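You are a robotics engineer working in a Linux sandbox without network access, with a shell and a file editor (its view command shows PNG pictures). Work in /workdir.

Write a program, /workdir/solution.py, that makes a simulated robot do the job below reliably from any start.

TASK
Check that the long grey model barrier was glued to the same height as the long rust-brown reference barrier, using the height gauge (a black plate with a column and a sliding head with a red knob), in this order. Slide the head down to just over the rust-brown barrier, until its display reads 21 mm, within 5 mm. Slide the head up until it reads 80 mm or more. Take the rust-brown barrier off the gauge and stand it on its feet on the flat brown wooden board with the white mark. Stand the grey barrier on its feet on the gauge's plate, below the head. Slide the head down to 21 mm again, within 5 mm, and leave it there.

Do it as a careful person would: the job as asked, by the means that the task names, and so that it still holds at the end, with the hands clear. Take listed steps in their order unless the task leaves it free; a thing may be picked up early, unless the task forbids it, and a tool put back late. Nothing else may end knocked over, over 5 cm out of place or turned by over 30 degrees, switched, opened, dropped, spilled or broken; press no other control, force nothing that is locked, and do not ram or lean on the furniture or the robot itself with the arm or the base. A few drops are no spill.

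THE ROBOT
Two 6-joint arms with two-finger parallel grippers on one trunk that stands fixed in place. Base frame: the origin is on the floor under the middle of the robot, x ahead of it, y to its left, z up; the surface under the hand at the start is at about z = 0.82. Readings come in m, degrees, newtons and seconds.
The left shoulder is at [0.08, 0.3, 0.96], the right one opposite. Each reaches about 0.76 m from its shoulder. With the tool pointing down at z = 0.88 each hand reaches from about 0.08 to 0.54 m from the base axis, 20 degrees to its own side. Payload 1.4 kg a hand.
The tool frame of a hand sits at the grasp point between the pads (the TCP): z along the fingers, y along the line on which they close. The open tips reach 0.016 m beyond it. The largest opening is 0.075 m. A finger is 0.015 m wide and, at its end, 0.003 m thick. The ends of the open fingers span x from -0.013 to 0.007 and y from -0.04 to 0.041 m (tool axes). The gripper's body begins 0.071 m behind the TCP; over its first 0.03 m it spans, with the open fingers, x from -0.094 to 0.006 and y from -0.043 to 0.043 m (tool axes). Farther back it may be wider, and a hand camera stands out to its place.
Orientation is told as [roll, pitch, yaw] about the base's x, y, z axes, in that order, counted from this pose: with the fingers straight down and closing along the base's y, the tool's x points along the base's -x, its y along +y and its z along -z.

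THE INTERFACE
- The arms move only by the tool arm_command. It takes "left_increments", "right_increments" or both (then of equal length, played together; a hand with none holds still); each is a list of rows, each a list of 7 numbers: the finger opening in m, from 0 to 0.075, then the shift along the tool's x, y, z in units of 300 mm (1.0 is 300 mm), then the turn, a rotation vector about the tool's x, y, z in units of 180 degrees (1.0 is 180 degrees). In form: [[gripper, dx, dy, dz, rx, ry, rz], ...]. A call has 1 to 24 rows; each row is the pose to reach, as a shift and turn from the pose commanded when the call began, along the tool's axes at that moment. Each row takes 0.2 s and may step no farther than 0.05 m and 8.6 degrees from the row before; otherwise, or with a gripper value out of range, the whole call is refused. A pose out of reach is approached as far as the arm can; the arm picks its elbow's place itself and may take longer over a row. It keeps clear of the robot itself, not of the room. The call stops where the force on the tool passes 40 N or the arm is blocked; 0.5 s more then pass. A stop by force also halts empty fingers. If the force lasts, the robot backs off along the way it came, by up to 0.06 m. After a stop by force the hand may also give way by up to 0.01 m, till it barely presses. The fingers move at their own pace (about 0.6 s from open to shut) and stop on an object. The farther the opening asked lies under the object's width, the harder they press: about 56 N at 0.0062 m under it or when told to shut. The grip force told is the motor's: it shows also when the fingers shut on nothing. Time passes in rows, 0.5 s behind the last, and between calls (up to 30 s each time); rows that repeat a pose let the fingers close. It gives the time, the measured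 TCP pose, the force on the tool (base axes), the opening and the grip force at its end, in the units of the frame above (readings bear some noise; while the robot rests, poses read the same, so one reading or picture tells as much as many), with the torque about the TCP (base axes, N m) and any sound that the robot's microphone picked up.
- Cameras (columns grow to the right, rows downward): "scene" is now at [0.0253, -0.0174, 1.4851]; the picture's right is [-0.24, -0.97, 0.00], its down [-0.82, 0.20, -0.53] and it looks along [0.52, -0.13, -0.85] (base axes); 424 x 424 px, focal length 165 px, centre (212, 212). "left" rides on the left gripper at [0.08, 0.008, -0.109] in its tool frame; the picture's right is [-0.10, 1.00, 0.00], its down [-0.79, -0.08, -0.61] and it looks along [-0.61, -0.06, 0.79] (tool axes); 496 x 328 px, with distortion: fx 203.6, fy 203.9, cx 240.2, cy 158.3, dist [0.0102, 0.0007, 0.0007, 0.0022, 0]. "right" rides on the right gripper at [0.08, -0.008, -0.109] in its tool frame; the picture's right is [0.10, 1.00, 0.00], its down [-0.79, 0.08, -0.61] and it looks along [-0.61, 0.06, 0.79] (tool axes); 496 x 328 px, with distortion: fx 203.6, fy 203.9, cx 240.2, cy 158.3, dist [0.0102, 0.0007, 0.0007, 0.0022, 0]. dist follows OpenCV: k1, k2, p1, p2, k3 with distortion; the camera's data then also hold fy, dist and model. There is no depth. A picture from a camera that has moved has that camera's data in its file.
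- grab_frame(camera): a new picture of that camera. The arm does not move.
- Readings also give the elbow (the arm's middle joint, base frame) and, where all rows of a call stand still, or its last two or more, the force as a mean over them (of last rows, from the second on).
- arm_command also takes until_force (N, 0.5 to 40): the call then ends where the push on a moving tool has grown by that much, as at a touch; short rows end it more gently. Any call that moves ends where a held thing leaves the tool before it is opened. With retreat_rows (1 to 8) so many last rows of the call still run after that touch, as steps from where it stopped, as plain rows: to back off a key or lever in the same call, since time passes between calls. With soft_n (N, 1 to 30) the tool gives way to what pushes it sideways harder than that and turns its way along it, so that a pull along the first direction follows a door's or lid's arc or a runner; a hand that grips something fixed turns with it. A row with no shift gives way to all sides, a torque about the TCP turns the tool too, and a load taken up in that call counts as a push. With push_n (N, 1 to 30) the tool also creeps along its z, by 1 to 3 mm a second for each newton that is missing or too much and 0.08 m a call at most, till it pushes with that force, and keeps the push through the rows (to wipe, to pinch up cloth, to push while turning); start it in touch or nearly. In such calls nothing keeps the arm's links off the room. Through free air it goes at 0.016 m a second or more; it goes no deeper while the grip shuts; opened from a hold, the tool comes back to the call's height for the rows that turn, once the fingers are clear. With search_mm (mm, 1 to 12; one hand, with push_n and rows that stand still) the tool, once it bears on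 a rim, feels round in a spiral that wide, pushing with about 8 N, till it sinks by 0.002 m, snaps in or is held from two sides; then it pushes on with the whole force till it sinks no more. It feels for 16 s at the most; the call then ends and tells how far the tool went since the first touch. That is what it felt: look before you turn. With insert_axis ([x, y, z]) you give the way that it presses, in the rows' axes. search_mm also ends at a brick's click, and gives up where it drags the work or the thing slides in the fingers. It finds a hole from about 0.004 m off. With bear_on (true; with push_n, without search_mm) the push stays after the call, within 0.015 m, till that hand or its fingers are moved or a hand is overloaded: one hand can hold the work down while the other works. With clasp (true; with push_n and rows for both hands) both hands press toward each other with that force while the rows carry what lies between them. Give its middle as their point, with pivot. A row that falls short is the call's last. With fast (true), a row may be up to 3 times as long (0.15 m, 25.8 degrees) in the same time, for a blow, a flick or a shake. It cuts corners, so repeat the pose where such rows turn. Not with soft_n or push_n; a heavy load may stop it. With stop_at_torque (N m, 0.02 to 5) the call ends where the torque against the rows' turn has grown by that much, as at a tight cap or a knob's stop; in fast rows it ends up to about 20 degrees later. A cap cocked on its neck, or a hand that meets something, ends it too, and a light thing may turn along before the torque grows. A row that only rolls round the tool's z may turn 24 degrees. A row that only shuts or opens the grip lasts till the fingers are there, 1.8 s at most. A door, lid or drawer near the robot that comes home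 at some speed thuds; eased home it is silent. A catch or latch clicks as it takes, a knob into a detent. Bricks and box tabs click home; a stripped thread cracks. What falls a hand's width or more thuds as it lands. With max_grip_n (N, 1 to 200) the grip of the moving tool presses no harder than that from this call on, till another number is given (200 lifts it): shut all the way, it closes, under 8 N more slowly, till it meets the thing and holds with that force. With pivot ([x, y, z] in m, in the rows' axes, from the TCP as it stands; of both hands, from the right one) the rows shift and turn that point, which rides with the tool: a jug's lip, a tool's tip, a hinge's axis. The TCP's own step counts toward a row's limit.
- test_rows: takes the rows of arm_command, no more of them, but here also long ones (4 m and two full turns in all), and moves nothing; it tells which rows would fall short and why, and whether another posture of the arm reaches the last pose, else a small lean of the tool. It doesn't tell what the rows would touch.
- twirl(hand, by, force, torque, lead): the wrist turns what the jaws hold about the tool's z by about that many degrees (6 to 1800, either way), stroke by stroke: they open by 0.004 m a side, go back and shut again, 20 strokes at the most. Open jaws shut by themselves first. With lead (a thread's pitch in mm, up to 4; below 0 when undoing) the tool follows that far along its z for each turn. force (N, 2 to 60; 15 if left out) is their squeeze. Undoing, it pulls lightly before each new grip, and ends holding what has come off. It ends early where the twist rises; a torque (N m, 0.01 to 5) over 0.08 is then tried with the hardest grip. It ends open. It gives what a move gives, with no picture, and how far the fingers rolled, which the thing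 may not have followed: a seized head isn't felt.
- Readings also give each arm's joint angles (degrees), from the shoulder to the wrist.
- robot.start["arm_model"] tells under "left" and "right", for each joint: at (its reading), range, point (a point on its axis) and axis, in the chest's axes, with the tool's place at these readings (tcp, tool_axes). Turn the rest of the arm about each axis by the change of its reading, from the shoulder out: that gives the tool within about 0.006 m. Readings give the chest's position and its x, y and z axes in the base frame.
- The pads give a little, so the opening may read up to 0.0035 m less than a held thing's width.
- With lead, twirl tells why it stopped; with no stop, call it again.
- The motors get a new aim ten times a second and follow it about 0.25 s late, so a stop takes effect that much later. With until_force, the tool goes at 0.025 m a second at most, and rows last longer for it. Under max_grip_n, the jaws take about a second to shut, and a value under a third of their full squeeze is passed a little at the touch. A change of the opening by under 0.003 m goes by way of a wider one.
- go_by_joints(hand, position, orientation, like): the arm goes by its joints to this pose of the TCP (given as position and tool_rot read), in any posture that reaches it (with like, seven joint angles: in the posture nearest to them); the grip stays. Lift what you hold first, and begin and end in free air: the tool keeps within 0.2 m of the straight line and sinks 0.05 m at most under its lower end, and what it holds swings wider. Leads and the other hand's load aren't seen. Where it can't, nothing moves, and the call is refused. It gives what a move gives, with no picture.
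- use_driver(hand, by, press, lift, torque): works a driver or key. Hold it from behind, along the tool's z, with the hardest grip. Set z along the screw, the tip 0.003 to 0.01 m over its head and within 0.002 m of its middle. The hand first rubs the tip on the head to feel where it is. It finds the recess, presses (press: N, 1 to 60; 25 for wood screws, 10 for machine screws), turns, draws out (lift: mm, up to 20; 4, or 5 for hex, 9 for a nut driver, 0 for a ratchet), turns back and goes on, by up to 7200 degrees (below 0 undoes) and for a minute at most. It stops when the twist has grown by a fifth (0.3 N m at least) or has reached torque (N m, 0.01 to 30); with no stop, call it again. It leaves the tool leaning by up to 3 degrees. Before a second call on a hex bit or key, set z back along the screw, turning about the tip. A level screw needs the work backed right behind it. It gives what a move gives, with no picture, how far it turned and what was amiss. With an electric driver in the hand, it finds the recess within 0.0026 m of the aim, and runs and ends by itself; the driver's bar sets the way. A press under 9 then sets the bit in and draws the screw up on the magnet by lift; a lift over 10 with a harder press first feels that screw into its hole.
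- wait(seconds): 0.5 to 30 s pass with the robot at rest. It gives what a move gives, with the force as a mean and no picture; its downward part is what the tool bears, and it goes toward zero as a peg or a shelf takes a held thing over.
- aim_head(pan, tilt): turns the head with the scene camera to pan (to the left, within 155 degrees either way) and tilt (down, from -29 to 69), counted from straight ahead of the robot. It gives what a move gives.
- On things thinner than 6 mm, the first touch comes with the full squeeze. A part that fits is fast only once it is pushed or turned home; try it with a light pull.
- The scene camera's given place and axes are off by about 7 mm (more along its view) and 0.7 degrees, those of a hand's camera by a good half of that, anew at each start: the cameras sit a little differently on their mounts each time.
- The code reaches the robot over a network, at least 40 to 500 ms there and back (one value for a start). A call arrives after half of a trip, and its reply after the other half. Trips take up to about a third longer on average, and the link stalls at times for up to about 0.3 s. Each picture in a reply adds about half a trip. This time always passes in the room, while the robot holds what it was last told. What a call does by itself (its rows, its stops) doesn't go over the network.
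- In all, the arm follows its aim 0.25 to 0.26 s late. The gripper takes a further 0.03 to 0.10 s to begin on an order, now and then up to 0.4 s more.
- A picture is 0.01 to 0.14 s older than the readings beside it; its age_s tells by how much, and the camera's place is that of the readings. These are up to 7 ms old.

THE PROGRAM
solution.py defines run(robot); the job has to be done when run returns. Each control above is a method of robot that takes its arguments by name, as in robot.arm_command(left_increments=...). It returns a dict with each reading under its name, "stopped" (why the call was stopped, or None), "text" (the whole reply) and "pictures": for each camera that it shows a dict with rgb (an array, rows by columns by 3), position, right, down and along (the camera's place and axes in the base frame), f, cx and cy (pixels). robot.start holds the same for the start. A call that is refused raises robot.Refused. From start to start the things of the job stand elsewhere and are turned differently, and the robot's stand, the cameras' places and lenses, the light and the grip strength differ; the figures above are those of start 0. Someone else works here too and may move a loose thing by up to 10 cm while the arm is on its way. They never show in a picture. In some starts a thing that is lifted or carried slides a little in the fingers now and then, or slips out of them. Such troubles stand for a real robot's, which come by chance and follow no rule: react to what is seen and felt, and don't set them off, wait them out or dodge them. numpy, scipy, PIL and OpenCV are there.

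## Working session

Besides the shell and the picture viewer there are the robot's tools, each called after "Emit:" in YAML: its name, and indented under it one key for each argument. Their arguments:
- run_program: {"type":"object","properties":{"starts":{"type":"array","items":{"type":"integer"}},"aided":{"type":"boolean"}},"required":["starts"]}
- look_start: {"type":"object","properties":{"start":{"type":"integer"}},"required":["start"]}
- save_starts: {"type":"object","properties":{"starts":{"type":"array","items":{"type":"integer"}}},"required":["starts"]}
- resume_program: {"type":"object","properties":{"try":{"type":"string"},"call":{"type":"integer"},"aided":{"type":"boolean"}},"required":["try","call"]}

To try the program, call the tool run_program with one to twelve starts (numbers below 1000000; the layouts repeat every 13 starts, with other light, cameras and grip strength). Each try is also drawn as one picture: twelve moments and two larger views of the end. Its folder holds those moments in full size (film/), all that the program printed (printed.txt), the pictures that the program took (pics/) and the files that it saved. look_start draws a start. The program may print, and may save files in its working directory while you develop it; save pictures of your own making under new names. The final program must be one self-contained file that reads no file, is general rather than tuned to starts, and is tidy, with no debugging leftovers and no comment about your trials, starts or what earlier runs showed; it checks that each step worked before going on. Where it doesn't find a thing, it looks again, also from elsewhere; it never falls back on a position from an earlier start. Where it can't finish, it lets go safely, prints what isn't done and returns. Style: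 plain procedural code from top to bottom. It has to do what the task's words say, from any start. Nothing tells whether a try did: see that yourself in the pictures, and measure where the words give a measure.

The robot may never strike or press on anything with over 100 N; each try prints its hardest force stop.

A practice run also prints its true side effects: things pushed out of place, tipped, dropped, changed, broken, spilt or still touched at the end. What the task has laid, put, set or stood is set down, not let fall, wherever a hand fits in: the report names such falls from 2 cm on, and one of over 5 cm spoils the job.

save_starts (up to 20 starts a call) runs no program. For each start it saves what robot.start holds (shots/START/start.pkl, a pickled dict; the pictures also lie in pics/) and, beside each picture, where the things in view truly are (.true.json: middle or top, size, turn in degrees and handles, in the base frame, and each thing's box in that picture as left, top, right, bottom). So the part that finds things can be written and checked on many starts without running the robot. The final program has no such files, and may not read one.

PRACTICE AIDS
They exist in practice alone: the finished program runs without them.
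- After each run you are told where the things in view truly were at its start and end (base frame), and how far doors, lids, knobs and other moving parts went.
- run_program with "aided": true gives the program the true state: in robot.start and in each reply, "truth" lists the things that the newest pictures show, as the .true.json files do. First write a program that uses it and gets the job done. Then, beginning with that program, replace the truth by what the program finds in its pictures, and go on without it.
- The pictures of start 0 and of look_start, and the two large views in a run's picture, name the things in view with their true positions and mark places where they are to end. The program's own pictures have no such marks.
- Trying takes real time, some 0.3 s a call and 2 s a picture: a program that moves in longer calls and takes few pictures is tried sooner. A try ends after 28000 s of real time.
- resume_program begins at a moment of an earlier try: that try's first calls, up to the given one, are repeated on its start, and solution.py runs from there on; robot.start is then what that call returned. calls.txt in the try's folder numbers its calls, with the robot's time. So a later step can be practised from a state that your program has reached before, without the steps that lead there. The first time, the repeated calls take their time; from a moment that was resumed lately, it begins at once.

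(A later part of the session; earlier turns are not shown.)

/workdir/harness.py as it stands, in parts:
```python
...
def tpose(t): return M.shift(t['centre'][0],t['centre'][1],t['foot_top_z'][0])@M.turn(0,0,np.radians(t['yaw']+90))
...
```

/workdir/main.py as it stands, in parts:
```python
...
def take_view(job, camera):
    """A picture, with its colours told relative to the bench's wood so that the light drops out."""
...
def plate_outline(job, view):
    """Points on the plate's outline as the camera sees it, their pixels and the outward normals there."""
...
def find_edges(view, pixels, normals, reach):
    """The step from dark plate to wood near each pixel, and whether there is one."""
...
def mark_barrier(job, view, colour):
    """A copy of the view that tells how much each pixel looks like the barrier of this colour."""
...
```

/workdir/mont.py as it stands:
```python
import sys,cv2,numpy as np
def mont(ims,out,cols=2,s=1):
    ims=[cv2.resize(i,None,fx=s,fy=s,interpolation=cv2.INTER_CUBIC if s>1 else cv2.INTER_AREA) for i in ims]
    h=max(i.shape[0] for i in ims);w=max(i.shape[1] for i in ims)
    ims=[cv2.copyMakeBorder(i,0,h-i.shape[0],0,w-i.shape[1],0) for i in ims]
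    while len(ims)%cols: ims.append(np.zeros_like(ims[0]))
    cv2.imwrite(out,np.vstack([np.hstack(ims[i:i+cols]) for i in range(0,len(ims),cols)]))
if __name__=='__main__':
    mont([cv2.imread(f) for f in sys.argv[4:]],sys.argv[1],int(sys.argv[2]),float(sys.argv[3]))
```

View /workdir/v/a.png

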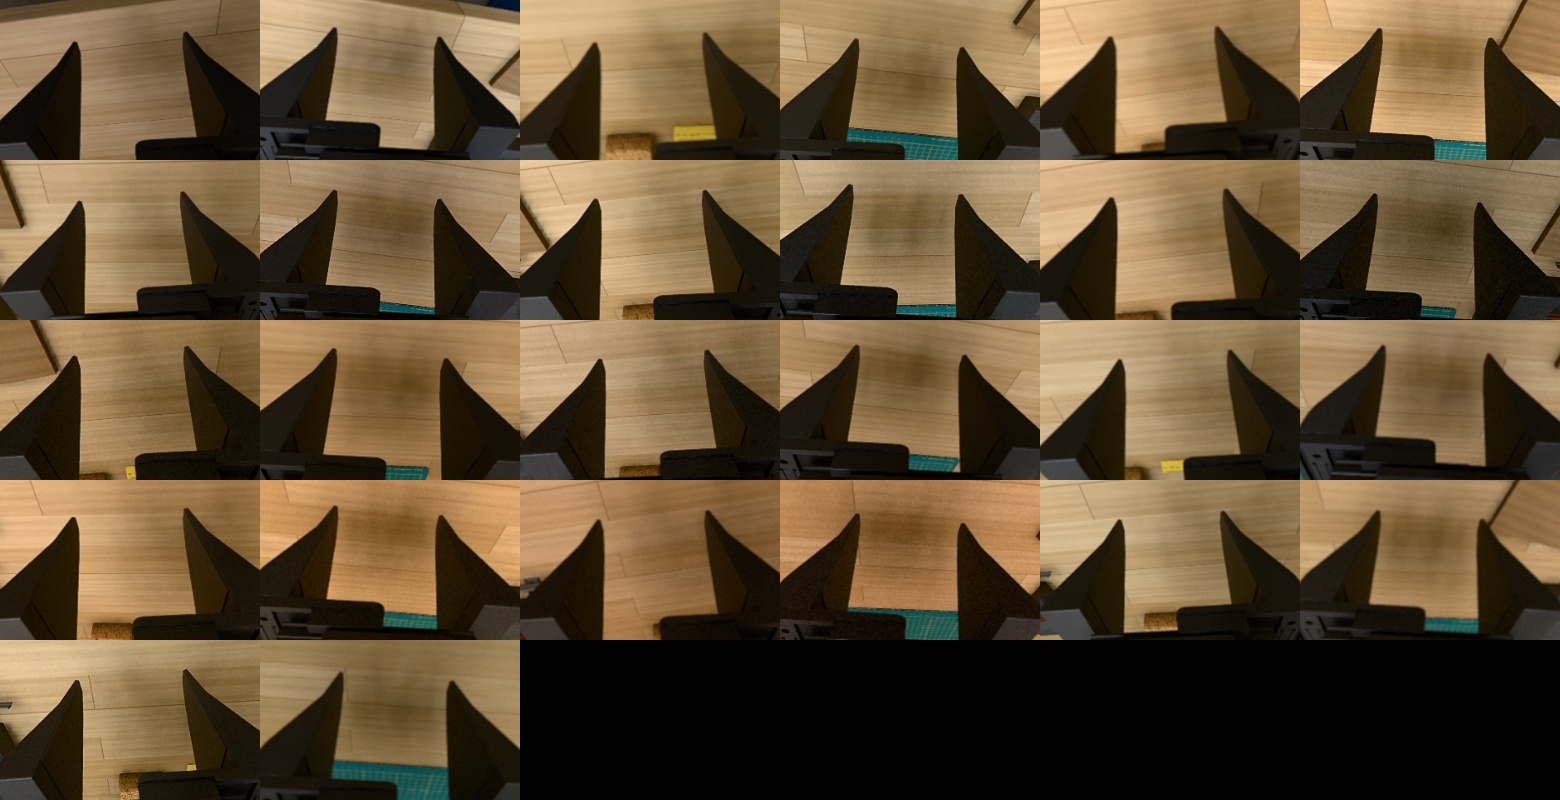

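```bash
cd /workdir && awk '/choose_rail_grip/{n++} n>=2' runs/008_start0/dev.txt | grep -v "^  File\|^    " | sed 's/ dq .*//; s/np.float64//g' | cut -c1-140 | head -90
```

```text
[99 158s] choose_rail_grip right {'lean': 0.524, 'along': -0.016, 'height': 0.005, 'cost': 6.726} cpu0.5
[101 169s] move r err [ 2.4 -0.2 -0.7] rot [-0.  -0.2 -0.2] F [6.2, 0.2, -0.3]
[102 171s] move r err [1.7 0.3 1.7] rot [ 0.1 -0.7 -0. ] F [-6.6, -2.1, -0.2]
[103 171s] look r True [98, 110] at [-86.   21.8  72.4] d [ 5.  -7.2  0.7]
[103 171s] find_barrier grey [((0.84), 0.36), ((0.61), 0.36)] err [-3.  -0.5  0. ] 0.3 x1 tilt0 cpu2.0
[104 176s] move r err [-1.2 -1.4 -1.6] rot [-0.1  0.4 -0.2] F [1.0, -0.3, 0.7]
[105 177s] move r err [ 0.4 -0.   1.4] rot [ 0.  0. -0.] F [-4.2, -1.5, -0.9]
[106 177s] look r True [80, 115] at [-94.4  28.5  36.3] d [ 0.9 -0.1 -1.5]
[106 177s] find_barrier grey [((0.52), 0.35), ((0.64), 0.35)] err [-17.6  53.9   0. ] -0.3 x-1 tilt0 cpu2.0
[107 183s] move r err [ 3.6 -3.6  2.6] rot [-0.5 -0.3  3.3] F [-8.3, -3.8, 1.2]
[108 184s] move r err [ 3.  -1.7  2.5] rot [-0.6 -0.3  4. ] F [-6.5, -2.6, 1.2]
[109 185s] move r err [0.8 2.7 4.4] rot [-0.1 -0.5  4.5] F [4.0, 0.9, -1.3]
[110 187s] move r err [2.9 0.4 4.1] rot [ 0.1 -1.   4. ] F [3.9, 1.1, 1.2]
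[111 188s] move r err [1.5 2.  3.4] rot [ 0.  -0.8  4.4] F [-6.7, -2.7, 2.8]
[112 188s] look r True [82, 91] at [-93.5  85.6  20.3] d [ 0.5  0.9 -2.6]
[113 190s] move r err [3.1 0.7 6.5] rot [ 0.3 -1.1  4.2] F [-0.7, 0.6, 0.7]
[114 191s] move r err [1.7 2.2 5. ] rot [ 0.2 -0.8  4.4] F [-5.9, -2.2, 4.3]
[115 192s] move r err [3.1 0.7 4.9] rot [ 0.2 -0.7  4.2] F [3.4, 1.1, 6.4]
[116 194s] move r err [2.1 2.4 5.3] rot [ 0.1 -0.6  4.4] F [2.6, 0.5, 7.0]
[117 195s] move r err [3.2 0.7 5.3] rot [ 0.1 -0.6  4.2] F [2.8, 2.0, 7.6]
[118 195s] look r True [82, 91] at [-92.8  85.8  20. ] d [-0.5  2.3  0.3]
[119 196s]    TRUE grey model barrier [0.549, -0.025, 0.829] -91.0 tilt 0 [0.82, 0.839]
[119 196s] set_gap 0.007 -> 0.0065 0.1N 
[120 197s]    TRUE grey model barrier [0.553, -0.024, 0.83] -87.0 tilt 5 [0.82, 0.84]
[120 197s] set_gap 0 -> 0.0022 56.6N 
[121 197s] look r True [87, 92] at [-89.   86.4  19.5] d [ 1.6 -1.1 -0.5]
[122 200s]    TRUE grey model barrier [0.543, -0.028, 0.845] -87.0 tilt 1 [0.835, 0.856]
[122 200s] move r err [ -3.   -0.8 -12.6] rot [-0.4  1.3  4.1] F [2.4, 1.0, -2.6]
[123 200s]    TRUE grey model barrier [0.543, -0.028, 0.846] -87.0 tilt 1 [0.835, 0.856]
[123 200s] look r True [98, 100] at [-98.5  82.8  34.3] d [-0.1  0.8 -2.6]
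[124 204s]    TRUE grey model barrier [0.562, -0.098, 0.84] -90.0 tilt 8 [0.825, 0.855]
[124 204s] move r err [-47.6  25.1 -18.7] rot [2.5 8.2 0.1] F [8.5, 5.7, 2.4]
[125 204s] look r True [79, 86] at [-75.7   9.5  32.4] d [-2.6  0.5  1.7]
[126 206s]    TRUE grey model barrier [0.562, -0.099, 0.84] -90.0 tilt 8 [0.825, 0.855]
[126 206s] move r err [-49.6  24.  -12.7] rot [2.2 8.7 0.1] F [-14.2, 3.0, 1.4]
[127 207s] move r err [-49.1  23.2 -11.4] rot [2.3 8.4 0.2] F [-1.3, 5.3, -0.5]
[128 208s]    TRUE grey model barrier [0.562, -0.102, 0.841] -90.0 tilt 8 [0.827, 0.855]
[128 208s] move r err [-48.7  20.8 -10.3] rot [1.6 8.2 0.1] F [-4.9, 4.4, -1.9]
[129 210s]    TRUE grey model barrier [0.564, -0.107, 0.844] -89.0 tilt 8 [0.832, 0.856]
[129 210s]    TRUE height gauge [0.632, -0.071, 0.915] -89.0 tilt 0 [0.82, 1.011]
[129 210s] move r err [-46.4  15.   -7.8] rot [0.6 7.5 0.1] F [-13.3, 4.1, -2.3]
[130 211s]    TRUE grey model barrier [0.564, -0.108, 0.845] -89.0 tilt 8 [0.833, 0.857]
[130 211s] move r err [-46.8  13.8  -7.6] rot [0.5 7.5 0.1] F [-11.5, 4.8, -3.2]
[131 211s] look r True [79, 87] at [-75.3  -1.4  37.4] d [-3.   0.8  0.6]
[132 213s]    TRUE grey model barrier [0.565, -0.11, 0.845] -89.0 tilt 8 [0.832, 0.857]
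[132 213s]    TRUE height gauge [0.633, -0.071, 0.915] -89.0 tilt 0 [0.82, 1.011]
[132 213s] move r err [-48.6  12.3  -2.9] rot [1.1 8.6 0.3] F [-25.8, 3.1, 1.4]
[133 213s] look r True [78, 86] at [-74.9  -3.1  37.3] d [-0.8  0.6  1.7]
[134 215s]    TRUE grey model barrier [0.553, -0.113, 0.829] -88.0 tilt 93 [0.819, 0.84]
[134 215s]    TRUE height gauge [0.637, -0.072, 0.915] -89.0 tilt 0 [0.82, 1.011]
[134 215s] set_gap 0.007 -> 0.0058 0.1N 
[135 216s]    TRUE height gauge [0.64, -0.072, 0.915] -89.0 tilt 0 [0.82, 1.011]
[135 216s] set_gap 0.018 -> 0.0166 0.0N 
[136 217s] move r err [ 19.  -28.4  25.6] rot [-1.  -7.3 -7.1] F [-5.2, -1.4, -1.4]
[137 217s] look r True [55, 84] at [ -7.4 -46.   82.6] d [-0.9 -1.7 -4.4]
[138 220s] move r err [ 4.5 -1.8  2.7] rot [-0.1 -1.7 -0.7] F [8.5, 0.7, -0.1]
[139 220s] look r False [61, 130] at [-76.6 -17.9  76.2] d [ 3.9 -0.1  3.5]
[140 222s] move r err [  4.2 -16.6   0.4] rot [-0.1 -0.4 -2. ] F [5.8, 0.1, -0.1]
[142 230s] move r err [  6.7 -10.5   2.1] rot [ 0.  -1.7 -1.4] F [3.2, -0.4, 1.5]
[143 230s] look r True [148, 170] at [-168.1 -228.   151.1] d [-4.8  2.5 -1. ]
[143 230s] find_barrier grey [((0.6), 0.45), ((0.54), 0.45)] err [5.4 0.3 1. ] -0.4 x1 tilt93 cpu2.1
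[143 230s] choose_knob_grip z [ 7.4  2.6 -6.2] 
[145 240s] move r err [ 3.8 -5.6  3.2] rot [-0.7 -1.1 -1.6] F [2.4, -0.6, 0.4]
[146 242s] move r err [ 8.  -1.6  4.5] rot [-0.7 -1.  -1.1] F [-6.7, -2.0, -2.3]
[147 242s] look r True [61, 120] at [ 16.8 -68.6 176.9] d [ 1.6 -1.  -4.2]
[147 242s] read_display 75.9 true 0.0762 
[148 245s] move r err [ 6.1 -2.4  7.1] rot [-0.3 -1.1 -1. ] F [-6.1, -1.9, -0.3]
[149 247s] move r err [ 3.1 -3.5  0.8] rot [-0.  -0.6 -0.4] F [4.7, 2.3, -0.2]
[150 248s] move r err [0.5 1.9 1.2] rot [ 0.2 -0.4  0.4] F [2.0, 0.1, -2.0]
[151 248s] look r True [55, 103] at [ 28.  -51.1 147. ] d [ 0.3 -1.  -1.4]
[152 250s] move r err [ 1.7 -0.5  2.3] rot [-0.3 -0.3 -0.5] F [-7.8, -2.6, 0.5]
[153 251s] move r err [ 3.7 -7.2  1.9] rot [ 0.  -0.5 -0.7] F [2.2, 0.6, 1.2]
[154 252s] move r err [ 0.7 -1.4 -0.1] rot [ 0.   0.  -0.3] F [0.1, -2.2, 0.3]
[155 254s] move r err [-0.1  1.3  0.7] rot [ 0.  -0.   0.2] F [-0.3, -0.2, 0.2]
[156 255s] set_gap 0 -> 0.0169 56.2N 
[157 255s] look r True [77, 125] at [ 33.6 -45.2 141.8] d [ 1.  -1.7 -0.8]
[157 255s] read_display TROUBLE the display cannot be read
[157 255s] Traceback (most recent call last):
main.Trouble: the display cannot be read

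[157 255s] cpu 22.314188014
```

```bash
cd /workdir && cat > rp.py <<'E'
import pickle,sys,numpy as np,cv2,main as M,harness as H
from mont import mont
np.set_printoptions(precision=1,suppress=True,linewidth=200)
class Fake:
    def __init__(s,r): s.r=r
    def grab_frame(s,camera): return s.r
def load(run): return pickle.load(open(f'/workdir/runs/{run}/log.pkl','rb'))
def view(L,call):
    v=[v for v in L['views'] if v['call']==call][0]
    w=M.take_view({'robot':Fake(L['calls'][call-1][2])},v['cam']);w['pose']=v['pose'];w['clear']=v['clear'].astype(np.float32)
    return w,dict(v['job']),v
def true(v,job,k):
    T=v['T'];return job['gauge']@np.linalg.inv(H.tpose(T[H.NAMES['gauge']]))@H.tpose(T[H.NAMES[k]])
def g3(a): return np.uint8(np.dstack([a.clip(0,1)*255]*3))
E
python3 - <<'E'
from rp import *
L=load('008_start0');ims=[]
for c in 103,106,112:
    w,job,v=view(L,c);m=M.mark_barrier(job,w,'grey')
    ims+=[w['rgb'][...,::-1].copy(),g3(m['barrier']*m['clear']+0.2*(1-m['clear']))]
mont(ims,'v/a.png',2,1.5)
E
```

```text
(no output)
```

View /workdir/v/a.png

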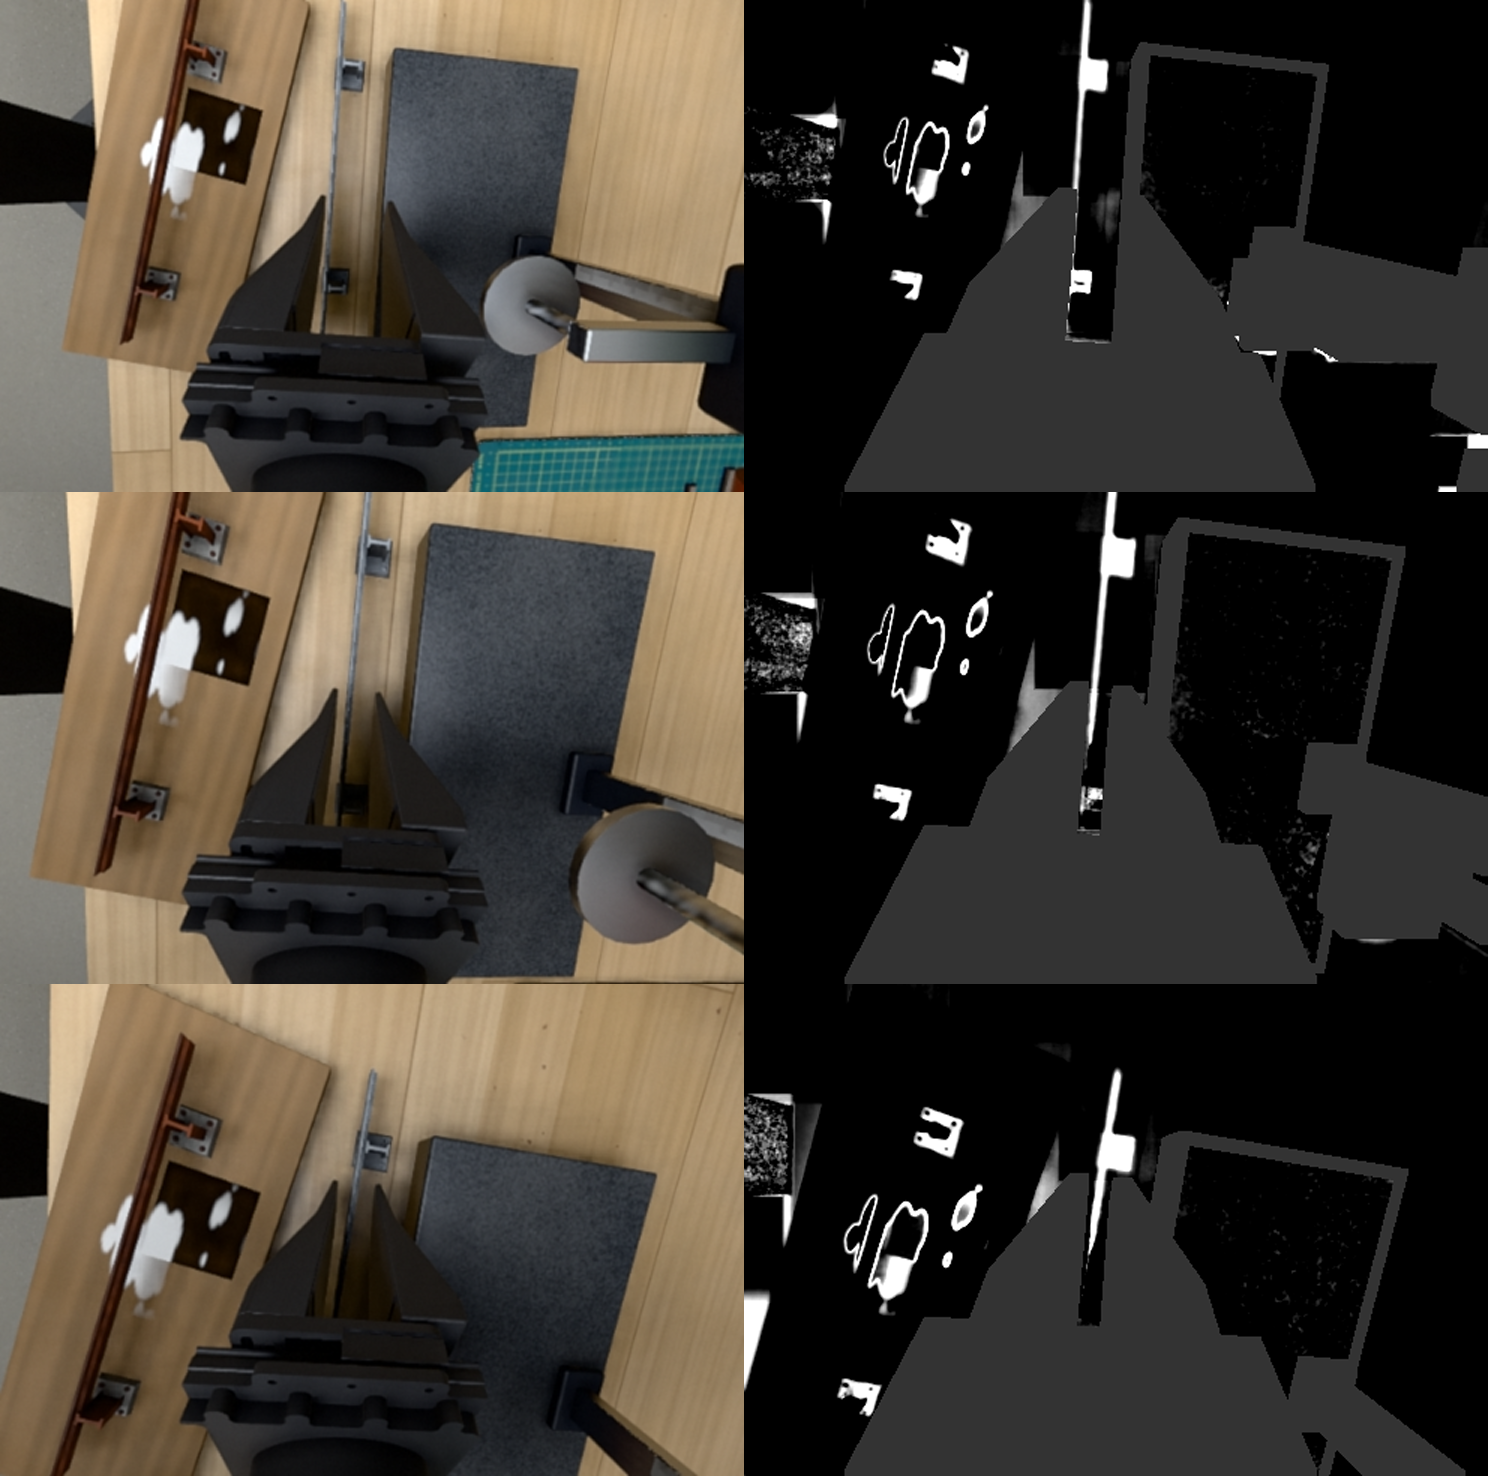

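```bash
cd /workdir && awk '/choose_rail_grip/{n++} n>=2' runs/008_start12/dev.txt | grep -v "^  File\|^    " | sed 's/ rot .* dq/ dq/; s/np.float64//g' | cut -c1-120 | head -75
```

```text
[98 160s] choose_rail_grip left {'lean': 0.209, 'along': 0.032, 'height': 0.005, 'cost': 4.02} 
[100 171s] move l err [-2.  -0.  -1.5] dq [ 0.2  0.   0.2  0.2  0.3 -0.2] 
[101 173s] move l err [ 1.1 -0.  -0.6] dq [-0.1  0.1  0.1 -0.4 -0.1  0.1] 
[102 173s] look l True [92, 92] at [-93.3  75.3  74.7] d [-2.3 -1.4  5.3]
[102 173s] find_barrier grey [((0.4), 0.26), ((0.49), 0.26), ((0.6), 0.35)] err [-20.8  -1.3   9. ] -0.3 x-1 tilt0 cpu2.
[103 178s] move l err [ 0.2 -0.5  0.9] dq [-0.  -0.2  0.1 -0.2 -0.2 -0.1] 
[104 178s] look l True [74, 92] at [-92.   77.4  40.2] d [ 5.4  2.2 -5.6]
[104 178s] find_barrier grey [((0.54), 0.31), ((0.5), 0.31)] err [-1.8 -1.5  0. ] 2.4 x1 tilt0 cpu1.9
[105 182s] move l err [1.1 0.1 0.8] dq [-0.   0.2 -0.5  0.4  0.  -0. ] 
[106 182s] look l True [91, 91] at [-93.8  76.1  19.1] d [ 0.1  0.7 -0.6]
[107 184s] move l err [-1.1  0.4 -0.6] dq [-0.1 -0.1  0.4 -0.2 -0.3  0. ] 
[108 185s] move l err [ 0.4  0.4 -0.3] dq [-0.   0.1 -0.1  0.1  0.1  0. ] 
[109 185s] look l True [88, 89] at [-94.4  75.   13.9] d [ 0.3 -0.7  0.4]
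[110 187s]    TRUE grey model barrier [0.444, 0.075, 0.83] -90.0 tilt 3 [0.82, 0.84]
[110 187s] set_gap 0.007 -> 0.0064 0.0N 
[111 188s]    TRUE grey model barrier [0.443, 0.075, 0.83] -90.0 tilt 4 [0.82, 0.84]
[111 188s] set_gap 0 -> 0.0024 56.8N 
[112 188s]    TRUE grey model barrier [0.443, 0.075, 0.83] -89.0 tilt 4 [0.82, 0.84]
[112 188s] look l True [96, 99] at [-94.   74.8  14. ] d [-0.6  0.2 -0.4]
[113 191s]    TRUE grey model barrier [0.442, 0.075, 0.862] -89.0 tilt 3 [0.853, 0.872]
[113 191s] move l err [ 0.3 -0.1 -1.4] dq [-0.   0.1  0.2 -0.4 -0.1  0. ] 
[114 191s] look l True [87, 105] at [-94.9  74.7  46.8] d [-0.2 -0.5 -0.6]
[115 194s]    TRUE grey model barrier [0.511, 0.032, 0.866] -91.0 tilt 4 [0.856, 0.877]
[115 194s] move l err [-0.2 -1.4  1.1] dq [ 0.1 -0.5  0.6 -0.7 -0.   0. ] 
[116 194s] look l True [62, 62] at [-24.7  32.2  49.9] d [ 1.   1.7 -0.1]
[117 196s]    TRUE grey model barrier [0.51, 0.032, 0.856] -91.0 tilt 3 [0.846, 0.866]
[117 196s] move l err [-0.1  0.6 -3.7] dq [-0.   0.3  0.4 -0.4  0.1  0.1] 
[118 197s]    TRUE grey model barrier [0.511, 0.031, 0.862] -91.0 tilt 3 [0.852, 0.872]
[118 197s] move l err [ 0.8 -0.7  2.8] dq [ 0.1  0.2 -0.9  0.8  0.1 -0.2] 
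[119 198s]    TRUE grey model barrier [0.512, 0.031, 0.862] -91.0 tilt 3 [0.852, 0.872]
[119 198s] move l err [ 2.  -0.3  2.9] dq [-0.   0.2 -0.9  0.6  0.1 -0.2] 
[120 200s]    TRUE grey model barrier [0.512, 0.031, 0.859] -91.0 tilt 3 [0.849, 0.869]
[120 200s] move l err [ 1.3  0.1 -0.6] dq [-0.   0.2 -0.1 -0.1  0.1  0.2] 
[121 200s] look l True [57, 57] at [-24.4  32.   42.6] d [-0.2 -0.1 -0.7]
[122 202s]    TRUE grey model barrier [0.51, 0.031, 0.855] -91.0 tilt 4 [0.845, 0.865]
[122 202s] move l err [0.  0.3 0.4] dq [-0.  -0.2  0.2 -0.2  0.1 -0. ] 
[123 202s] look l True [55, 55] at [-25.6  32.2  38.5] d [-0.1 -0.2  0.3]
[124 203s]    TRUE grey model barrier [0.511, 0.031, 0.854] -91.0 tilt 0 [0.845, 0.864]
[124 203s] set_gap 0.007 -> 0.0064 0.0N 
[125 204s] set_gap 0.018 -> 0.0184 0.0N 
[126 206s] move l err [ 0.9 -0.6  2.8] dq [-0.   0.  -0.7  0.5 -0.1 -0.1] 
[127 206s] look l True [61, 61] at [-24.6  30.9  62.2] d [-0.  -0.5 -1.4]
[128 209s] move l err [-1.2 -0.3  1.5] dq [ 0.1 -0.2 -0.   0.3  0.  -0.1] 
[129 209s] look l True [46, 84] at [-87.5  31.3  74.4] d [-1.3 -0.4  2.9]
[130 211s] move l err [-0.4 -2.5  0.4] dq [ 0.4 -0.1  0.2 -0.3 -0.1  0.3] 
[132 220s] move l err [ 0.6 -0.3  0.3] dq [ 0.2 -0.3  0.3 -0.5  0.3  0.4] 
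[133 220s] look l True [159, 191] at [-169.9  219.6  150.7] d [-0.5 -0.1  0.3]
[133 220s] find_barrier grey [((0.75), 0.32), ((0.77), 0.32)] err [  59.4 -483.3  -25. ] 4.8 x-1 tilt0 cpu2.1
[133 220s] choose_knob_grip z [ 7.4  2.6 -6.2] 
[135 230s] move r err [1.1 1.5 0.6] dq [ 0.1  0.2  0.1 -0.8 -0.1 -0.4] 
[136 232s] move r err [0.9 0.2 2.5] dq [-0.1 -0.1 -0.1 -0.3 -0.2 -0. ] 
[137 232s] look r True [116, 122] at [  9.6 -67.8 178.9] d [ 1.5 -2.   0.6]
[137 232s] read_display 87.2 true 0.0843 
[138 235s] move r err [-0.6 -1.4 -0.7] dq [ 0.  -0.2  0.4 -0.2  0.3  0.2] 
[139 235s] look r True [97, 103] at [ 29.3 -54.8 154.7] d [ 2.7 -1.5 -3.1]
[140 237s] move r err [0.3 0.1 2.1] dq [-0.1 -0.1 -0.3  0.3 -0.3 -0.1] 
[141 238s] move r err [-0.6  0.5 -1.4] dq [ 0.1  0.   0.3 -0.3  0.1 -0. ] 
[142 239s] move r err [ 0.2 -0.7 -0.5] dq [-0.1  0.   0.   0.1 -0.1 -0. ] 
[143 241s] set_gap 0 -> 0.0168 57.1N 
[144 241s] look r True [115, 120] at [ 32.9 -45.  151.2] d [-0.4  1.  -1.1]
[144 241s] read_display 84.4 true 0.0843 
[145 244s] move r err [-0.5  0.9  2.9] dq [ 0.1 -0.2 -0.4  0.8 -0.   0.1] 
[146 244s] look r True [108, 113] at [ 32.8 -44.8 130.2] d [ 0.5 -1.7 -0.2]
[146 244s] read_display 63.5 true 0.0631 
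[147 247s] move r err [ 0.3 -0.7  2.4] dq [-0.1 -0.2 -0.5  1.  -0.1  0.1] 
[148 247s] look r True [99, 104] at [ 32.8 -44.8 105.4] d [-0.8  1.4  0.7]
[148 247s] read_display 38.8 true 0.0385 
[149 249s] move r err [-0.4  0.9  2.5] dq [ 0.1 -0.2 -0.4  0.9 -0.   0.1] 
[150 249s] look r True [93, 98] at [ 32.7 -44.4  92.7] d [ 0.6 -1.1  0.2]
[150 249s] read_display 26.2 true 0.0257 
[151 251s] move r err [-0.1 -0.1  2.1] dq [-0.  -0.2 -0.4  0.9 -0.   0.1] 
[152 251s] look r True [89, 94] at [ 32.7 -44.5  89.2] d [-0.3  0.9  0.6]
[152 251s] read_display 22.7 true 0.0223 
[153 252s] move r err [-0.   0.7  1.7] dq [ 0.1 -0.1 -0.4  0.7  0.1  0.2] 
[154 252s] look r True [88, 93] at [ 32.7 -44.2  87.4] d [-0.1 -0.5 -0.6]
```

```bash
cd /workdir && cat >> rp.py <<'E'
def zoom(w,s=3): return cv2.resize(np.uint8(255*(w['rgb'][...,::-1]/255.)**0.7),None,fx=s,fy=s,interpolation=cv2.INTER_CUBIC)
def dots(im,px,col,s=3,r=1):
    for p in px:
        if abs(p).max()<5000: cv2.circle(im,tuple(np.int32(((p+.5)*s-.5)*16)),int(r*16),col,-1,cv2.LINE_AA,4)
E
python3 - <<'E'
from rp import *
ims=[]
for run,c in ('008_start12',102),('008_start12',129),('008_start4',12),('008_start12',158):
    L=load(run)
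    w,job,v=view(L,c);im=zoom(w,2)
    pts,px,n=M.plate_outline(job,w);e,f=M.find_edges(w,px,n,4)
    dots(im,px,(0,255,255),2);dots(im,e[f],(0,255,0),2);dots(im,e[~f],(0,0,255),2)
    ims+=[im[:500,150:900]]
mont(ims,'v/a.png',2,1)
E
```

```text
(no output)
```

View /workdir/v/a.png

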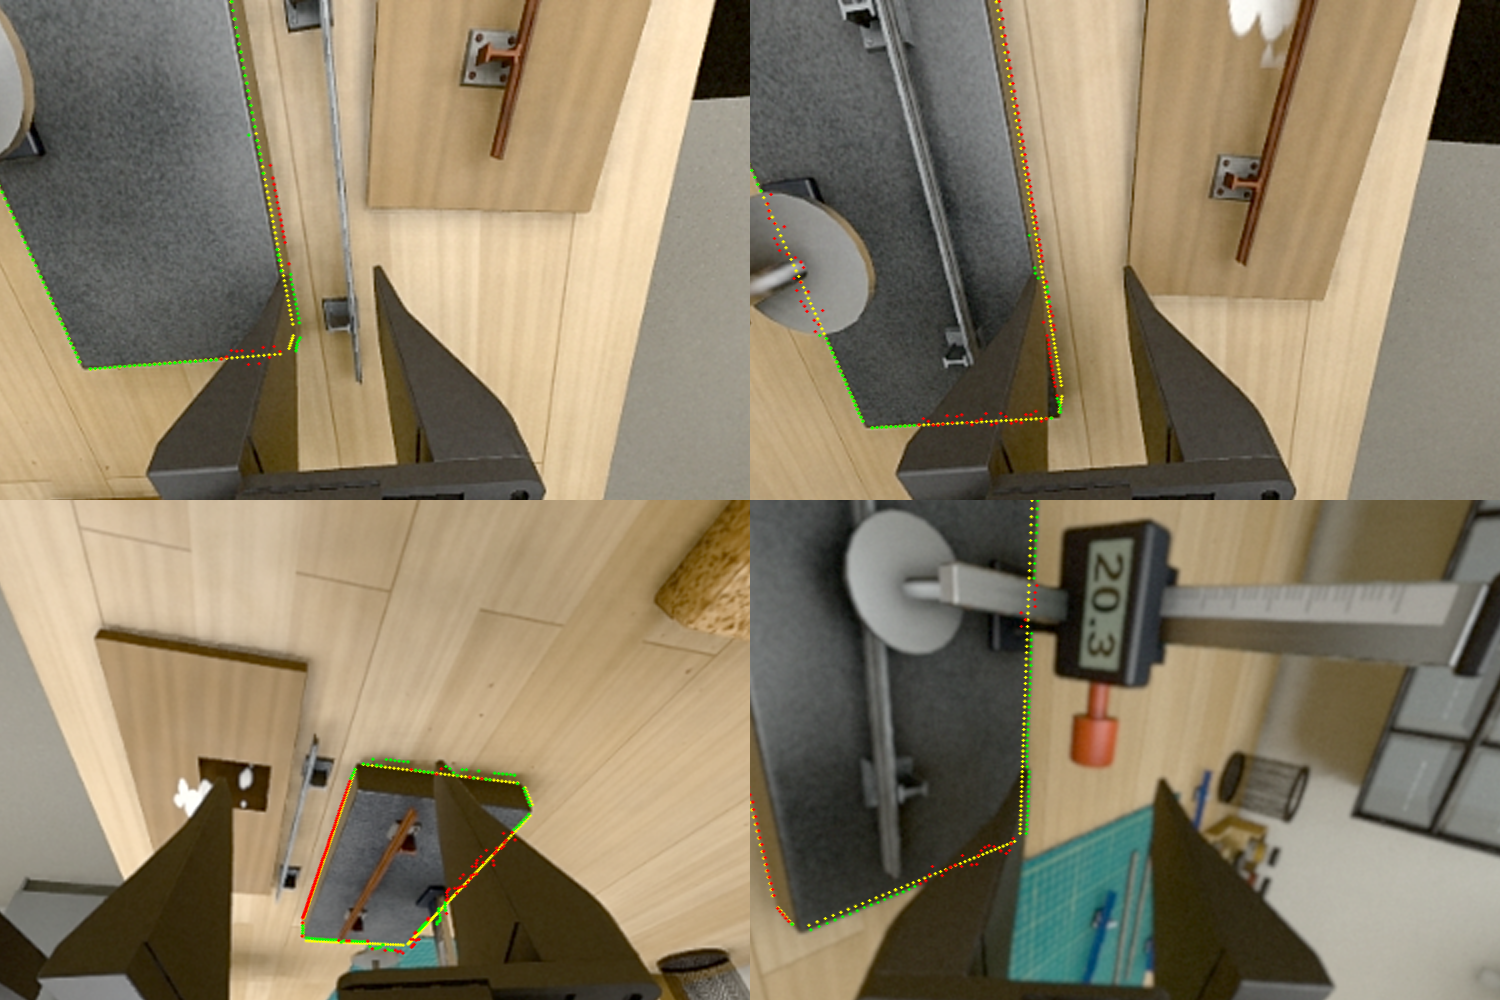

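```bash
cd /workdir && python3 - <<'E'
from rp import *
ims=[]
for run,c in ('008_start12',129),('008_start4',12),('008_start12',158),('008_start5',17),('008_start2',10),('008_start0',8),('008_start11',19),('008_start4',21):
    L=load(run)
    if not [v for v in L['views'] if v['call']==c]: c+=1
    w,job,v=view(L,c);rgb=w['rgb'].astype(np.float32)
    m=(w['wood']>.9)&(w['light']>-.1);wood=np.median(rgb[m],0)
    cool=(rgb[...,2]/wood[2]-rgb[...,0]/wood[0])
    print(run,c,wood,cv2.Laplacian(rgb[...,1],-1)[m].std())
    ims+=[w['rgb'][:230,50:440,::-1].copy(),g3(cool*1.5+.3)[:230,50:440]]
mont(ims,'v/a.png',4,1)
E
```

```text
008_start12 129 [187. 157. 114.] 13.131577
008_start4 12 [192. 162. 120.] 10.601254
008_start12 158 [162. 136.  95.] 4.278735
008_start5 17 [156. 134.  99.] 13.860231
008_start2 10 [196. 160. 113.] 4.8017216
008_start0 8 [176. 143. 106.] 8.1839
008_start11 19 [156. 125.  86.] 4.8968635
008_start4 21 [172. 148. 111.] 12.959257
```

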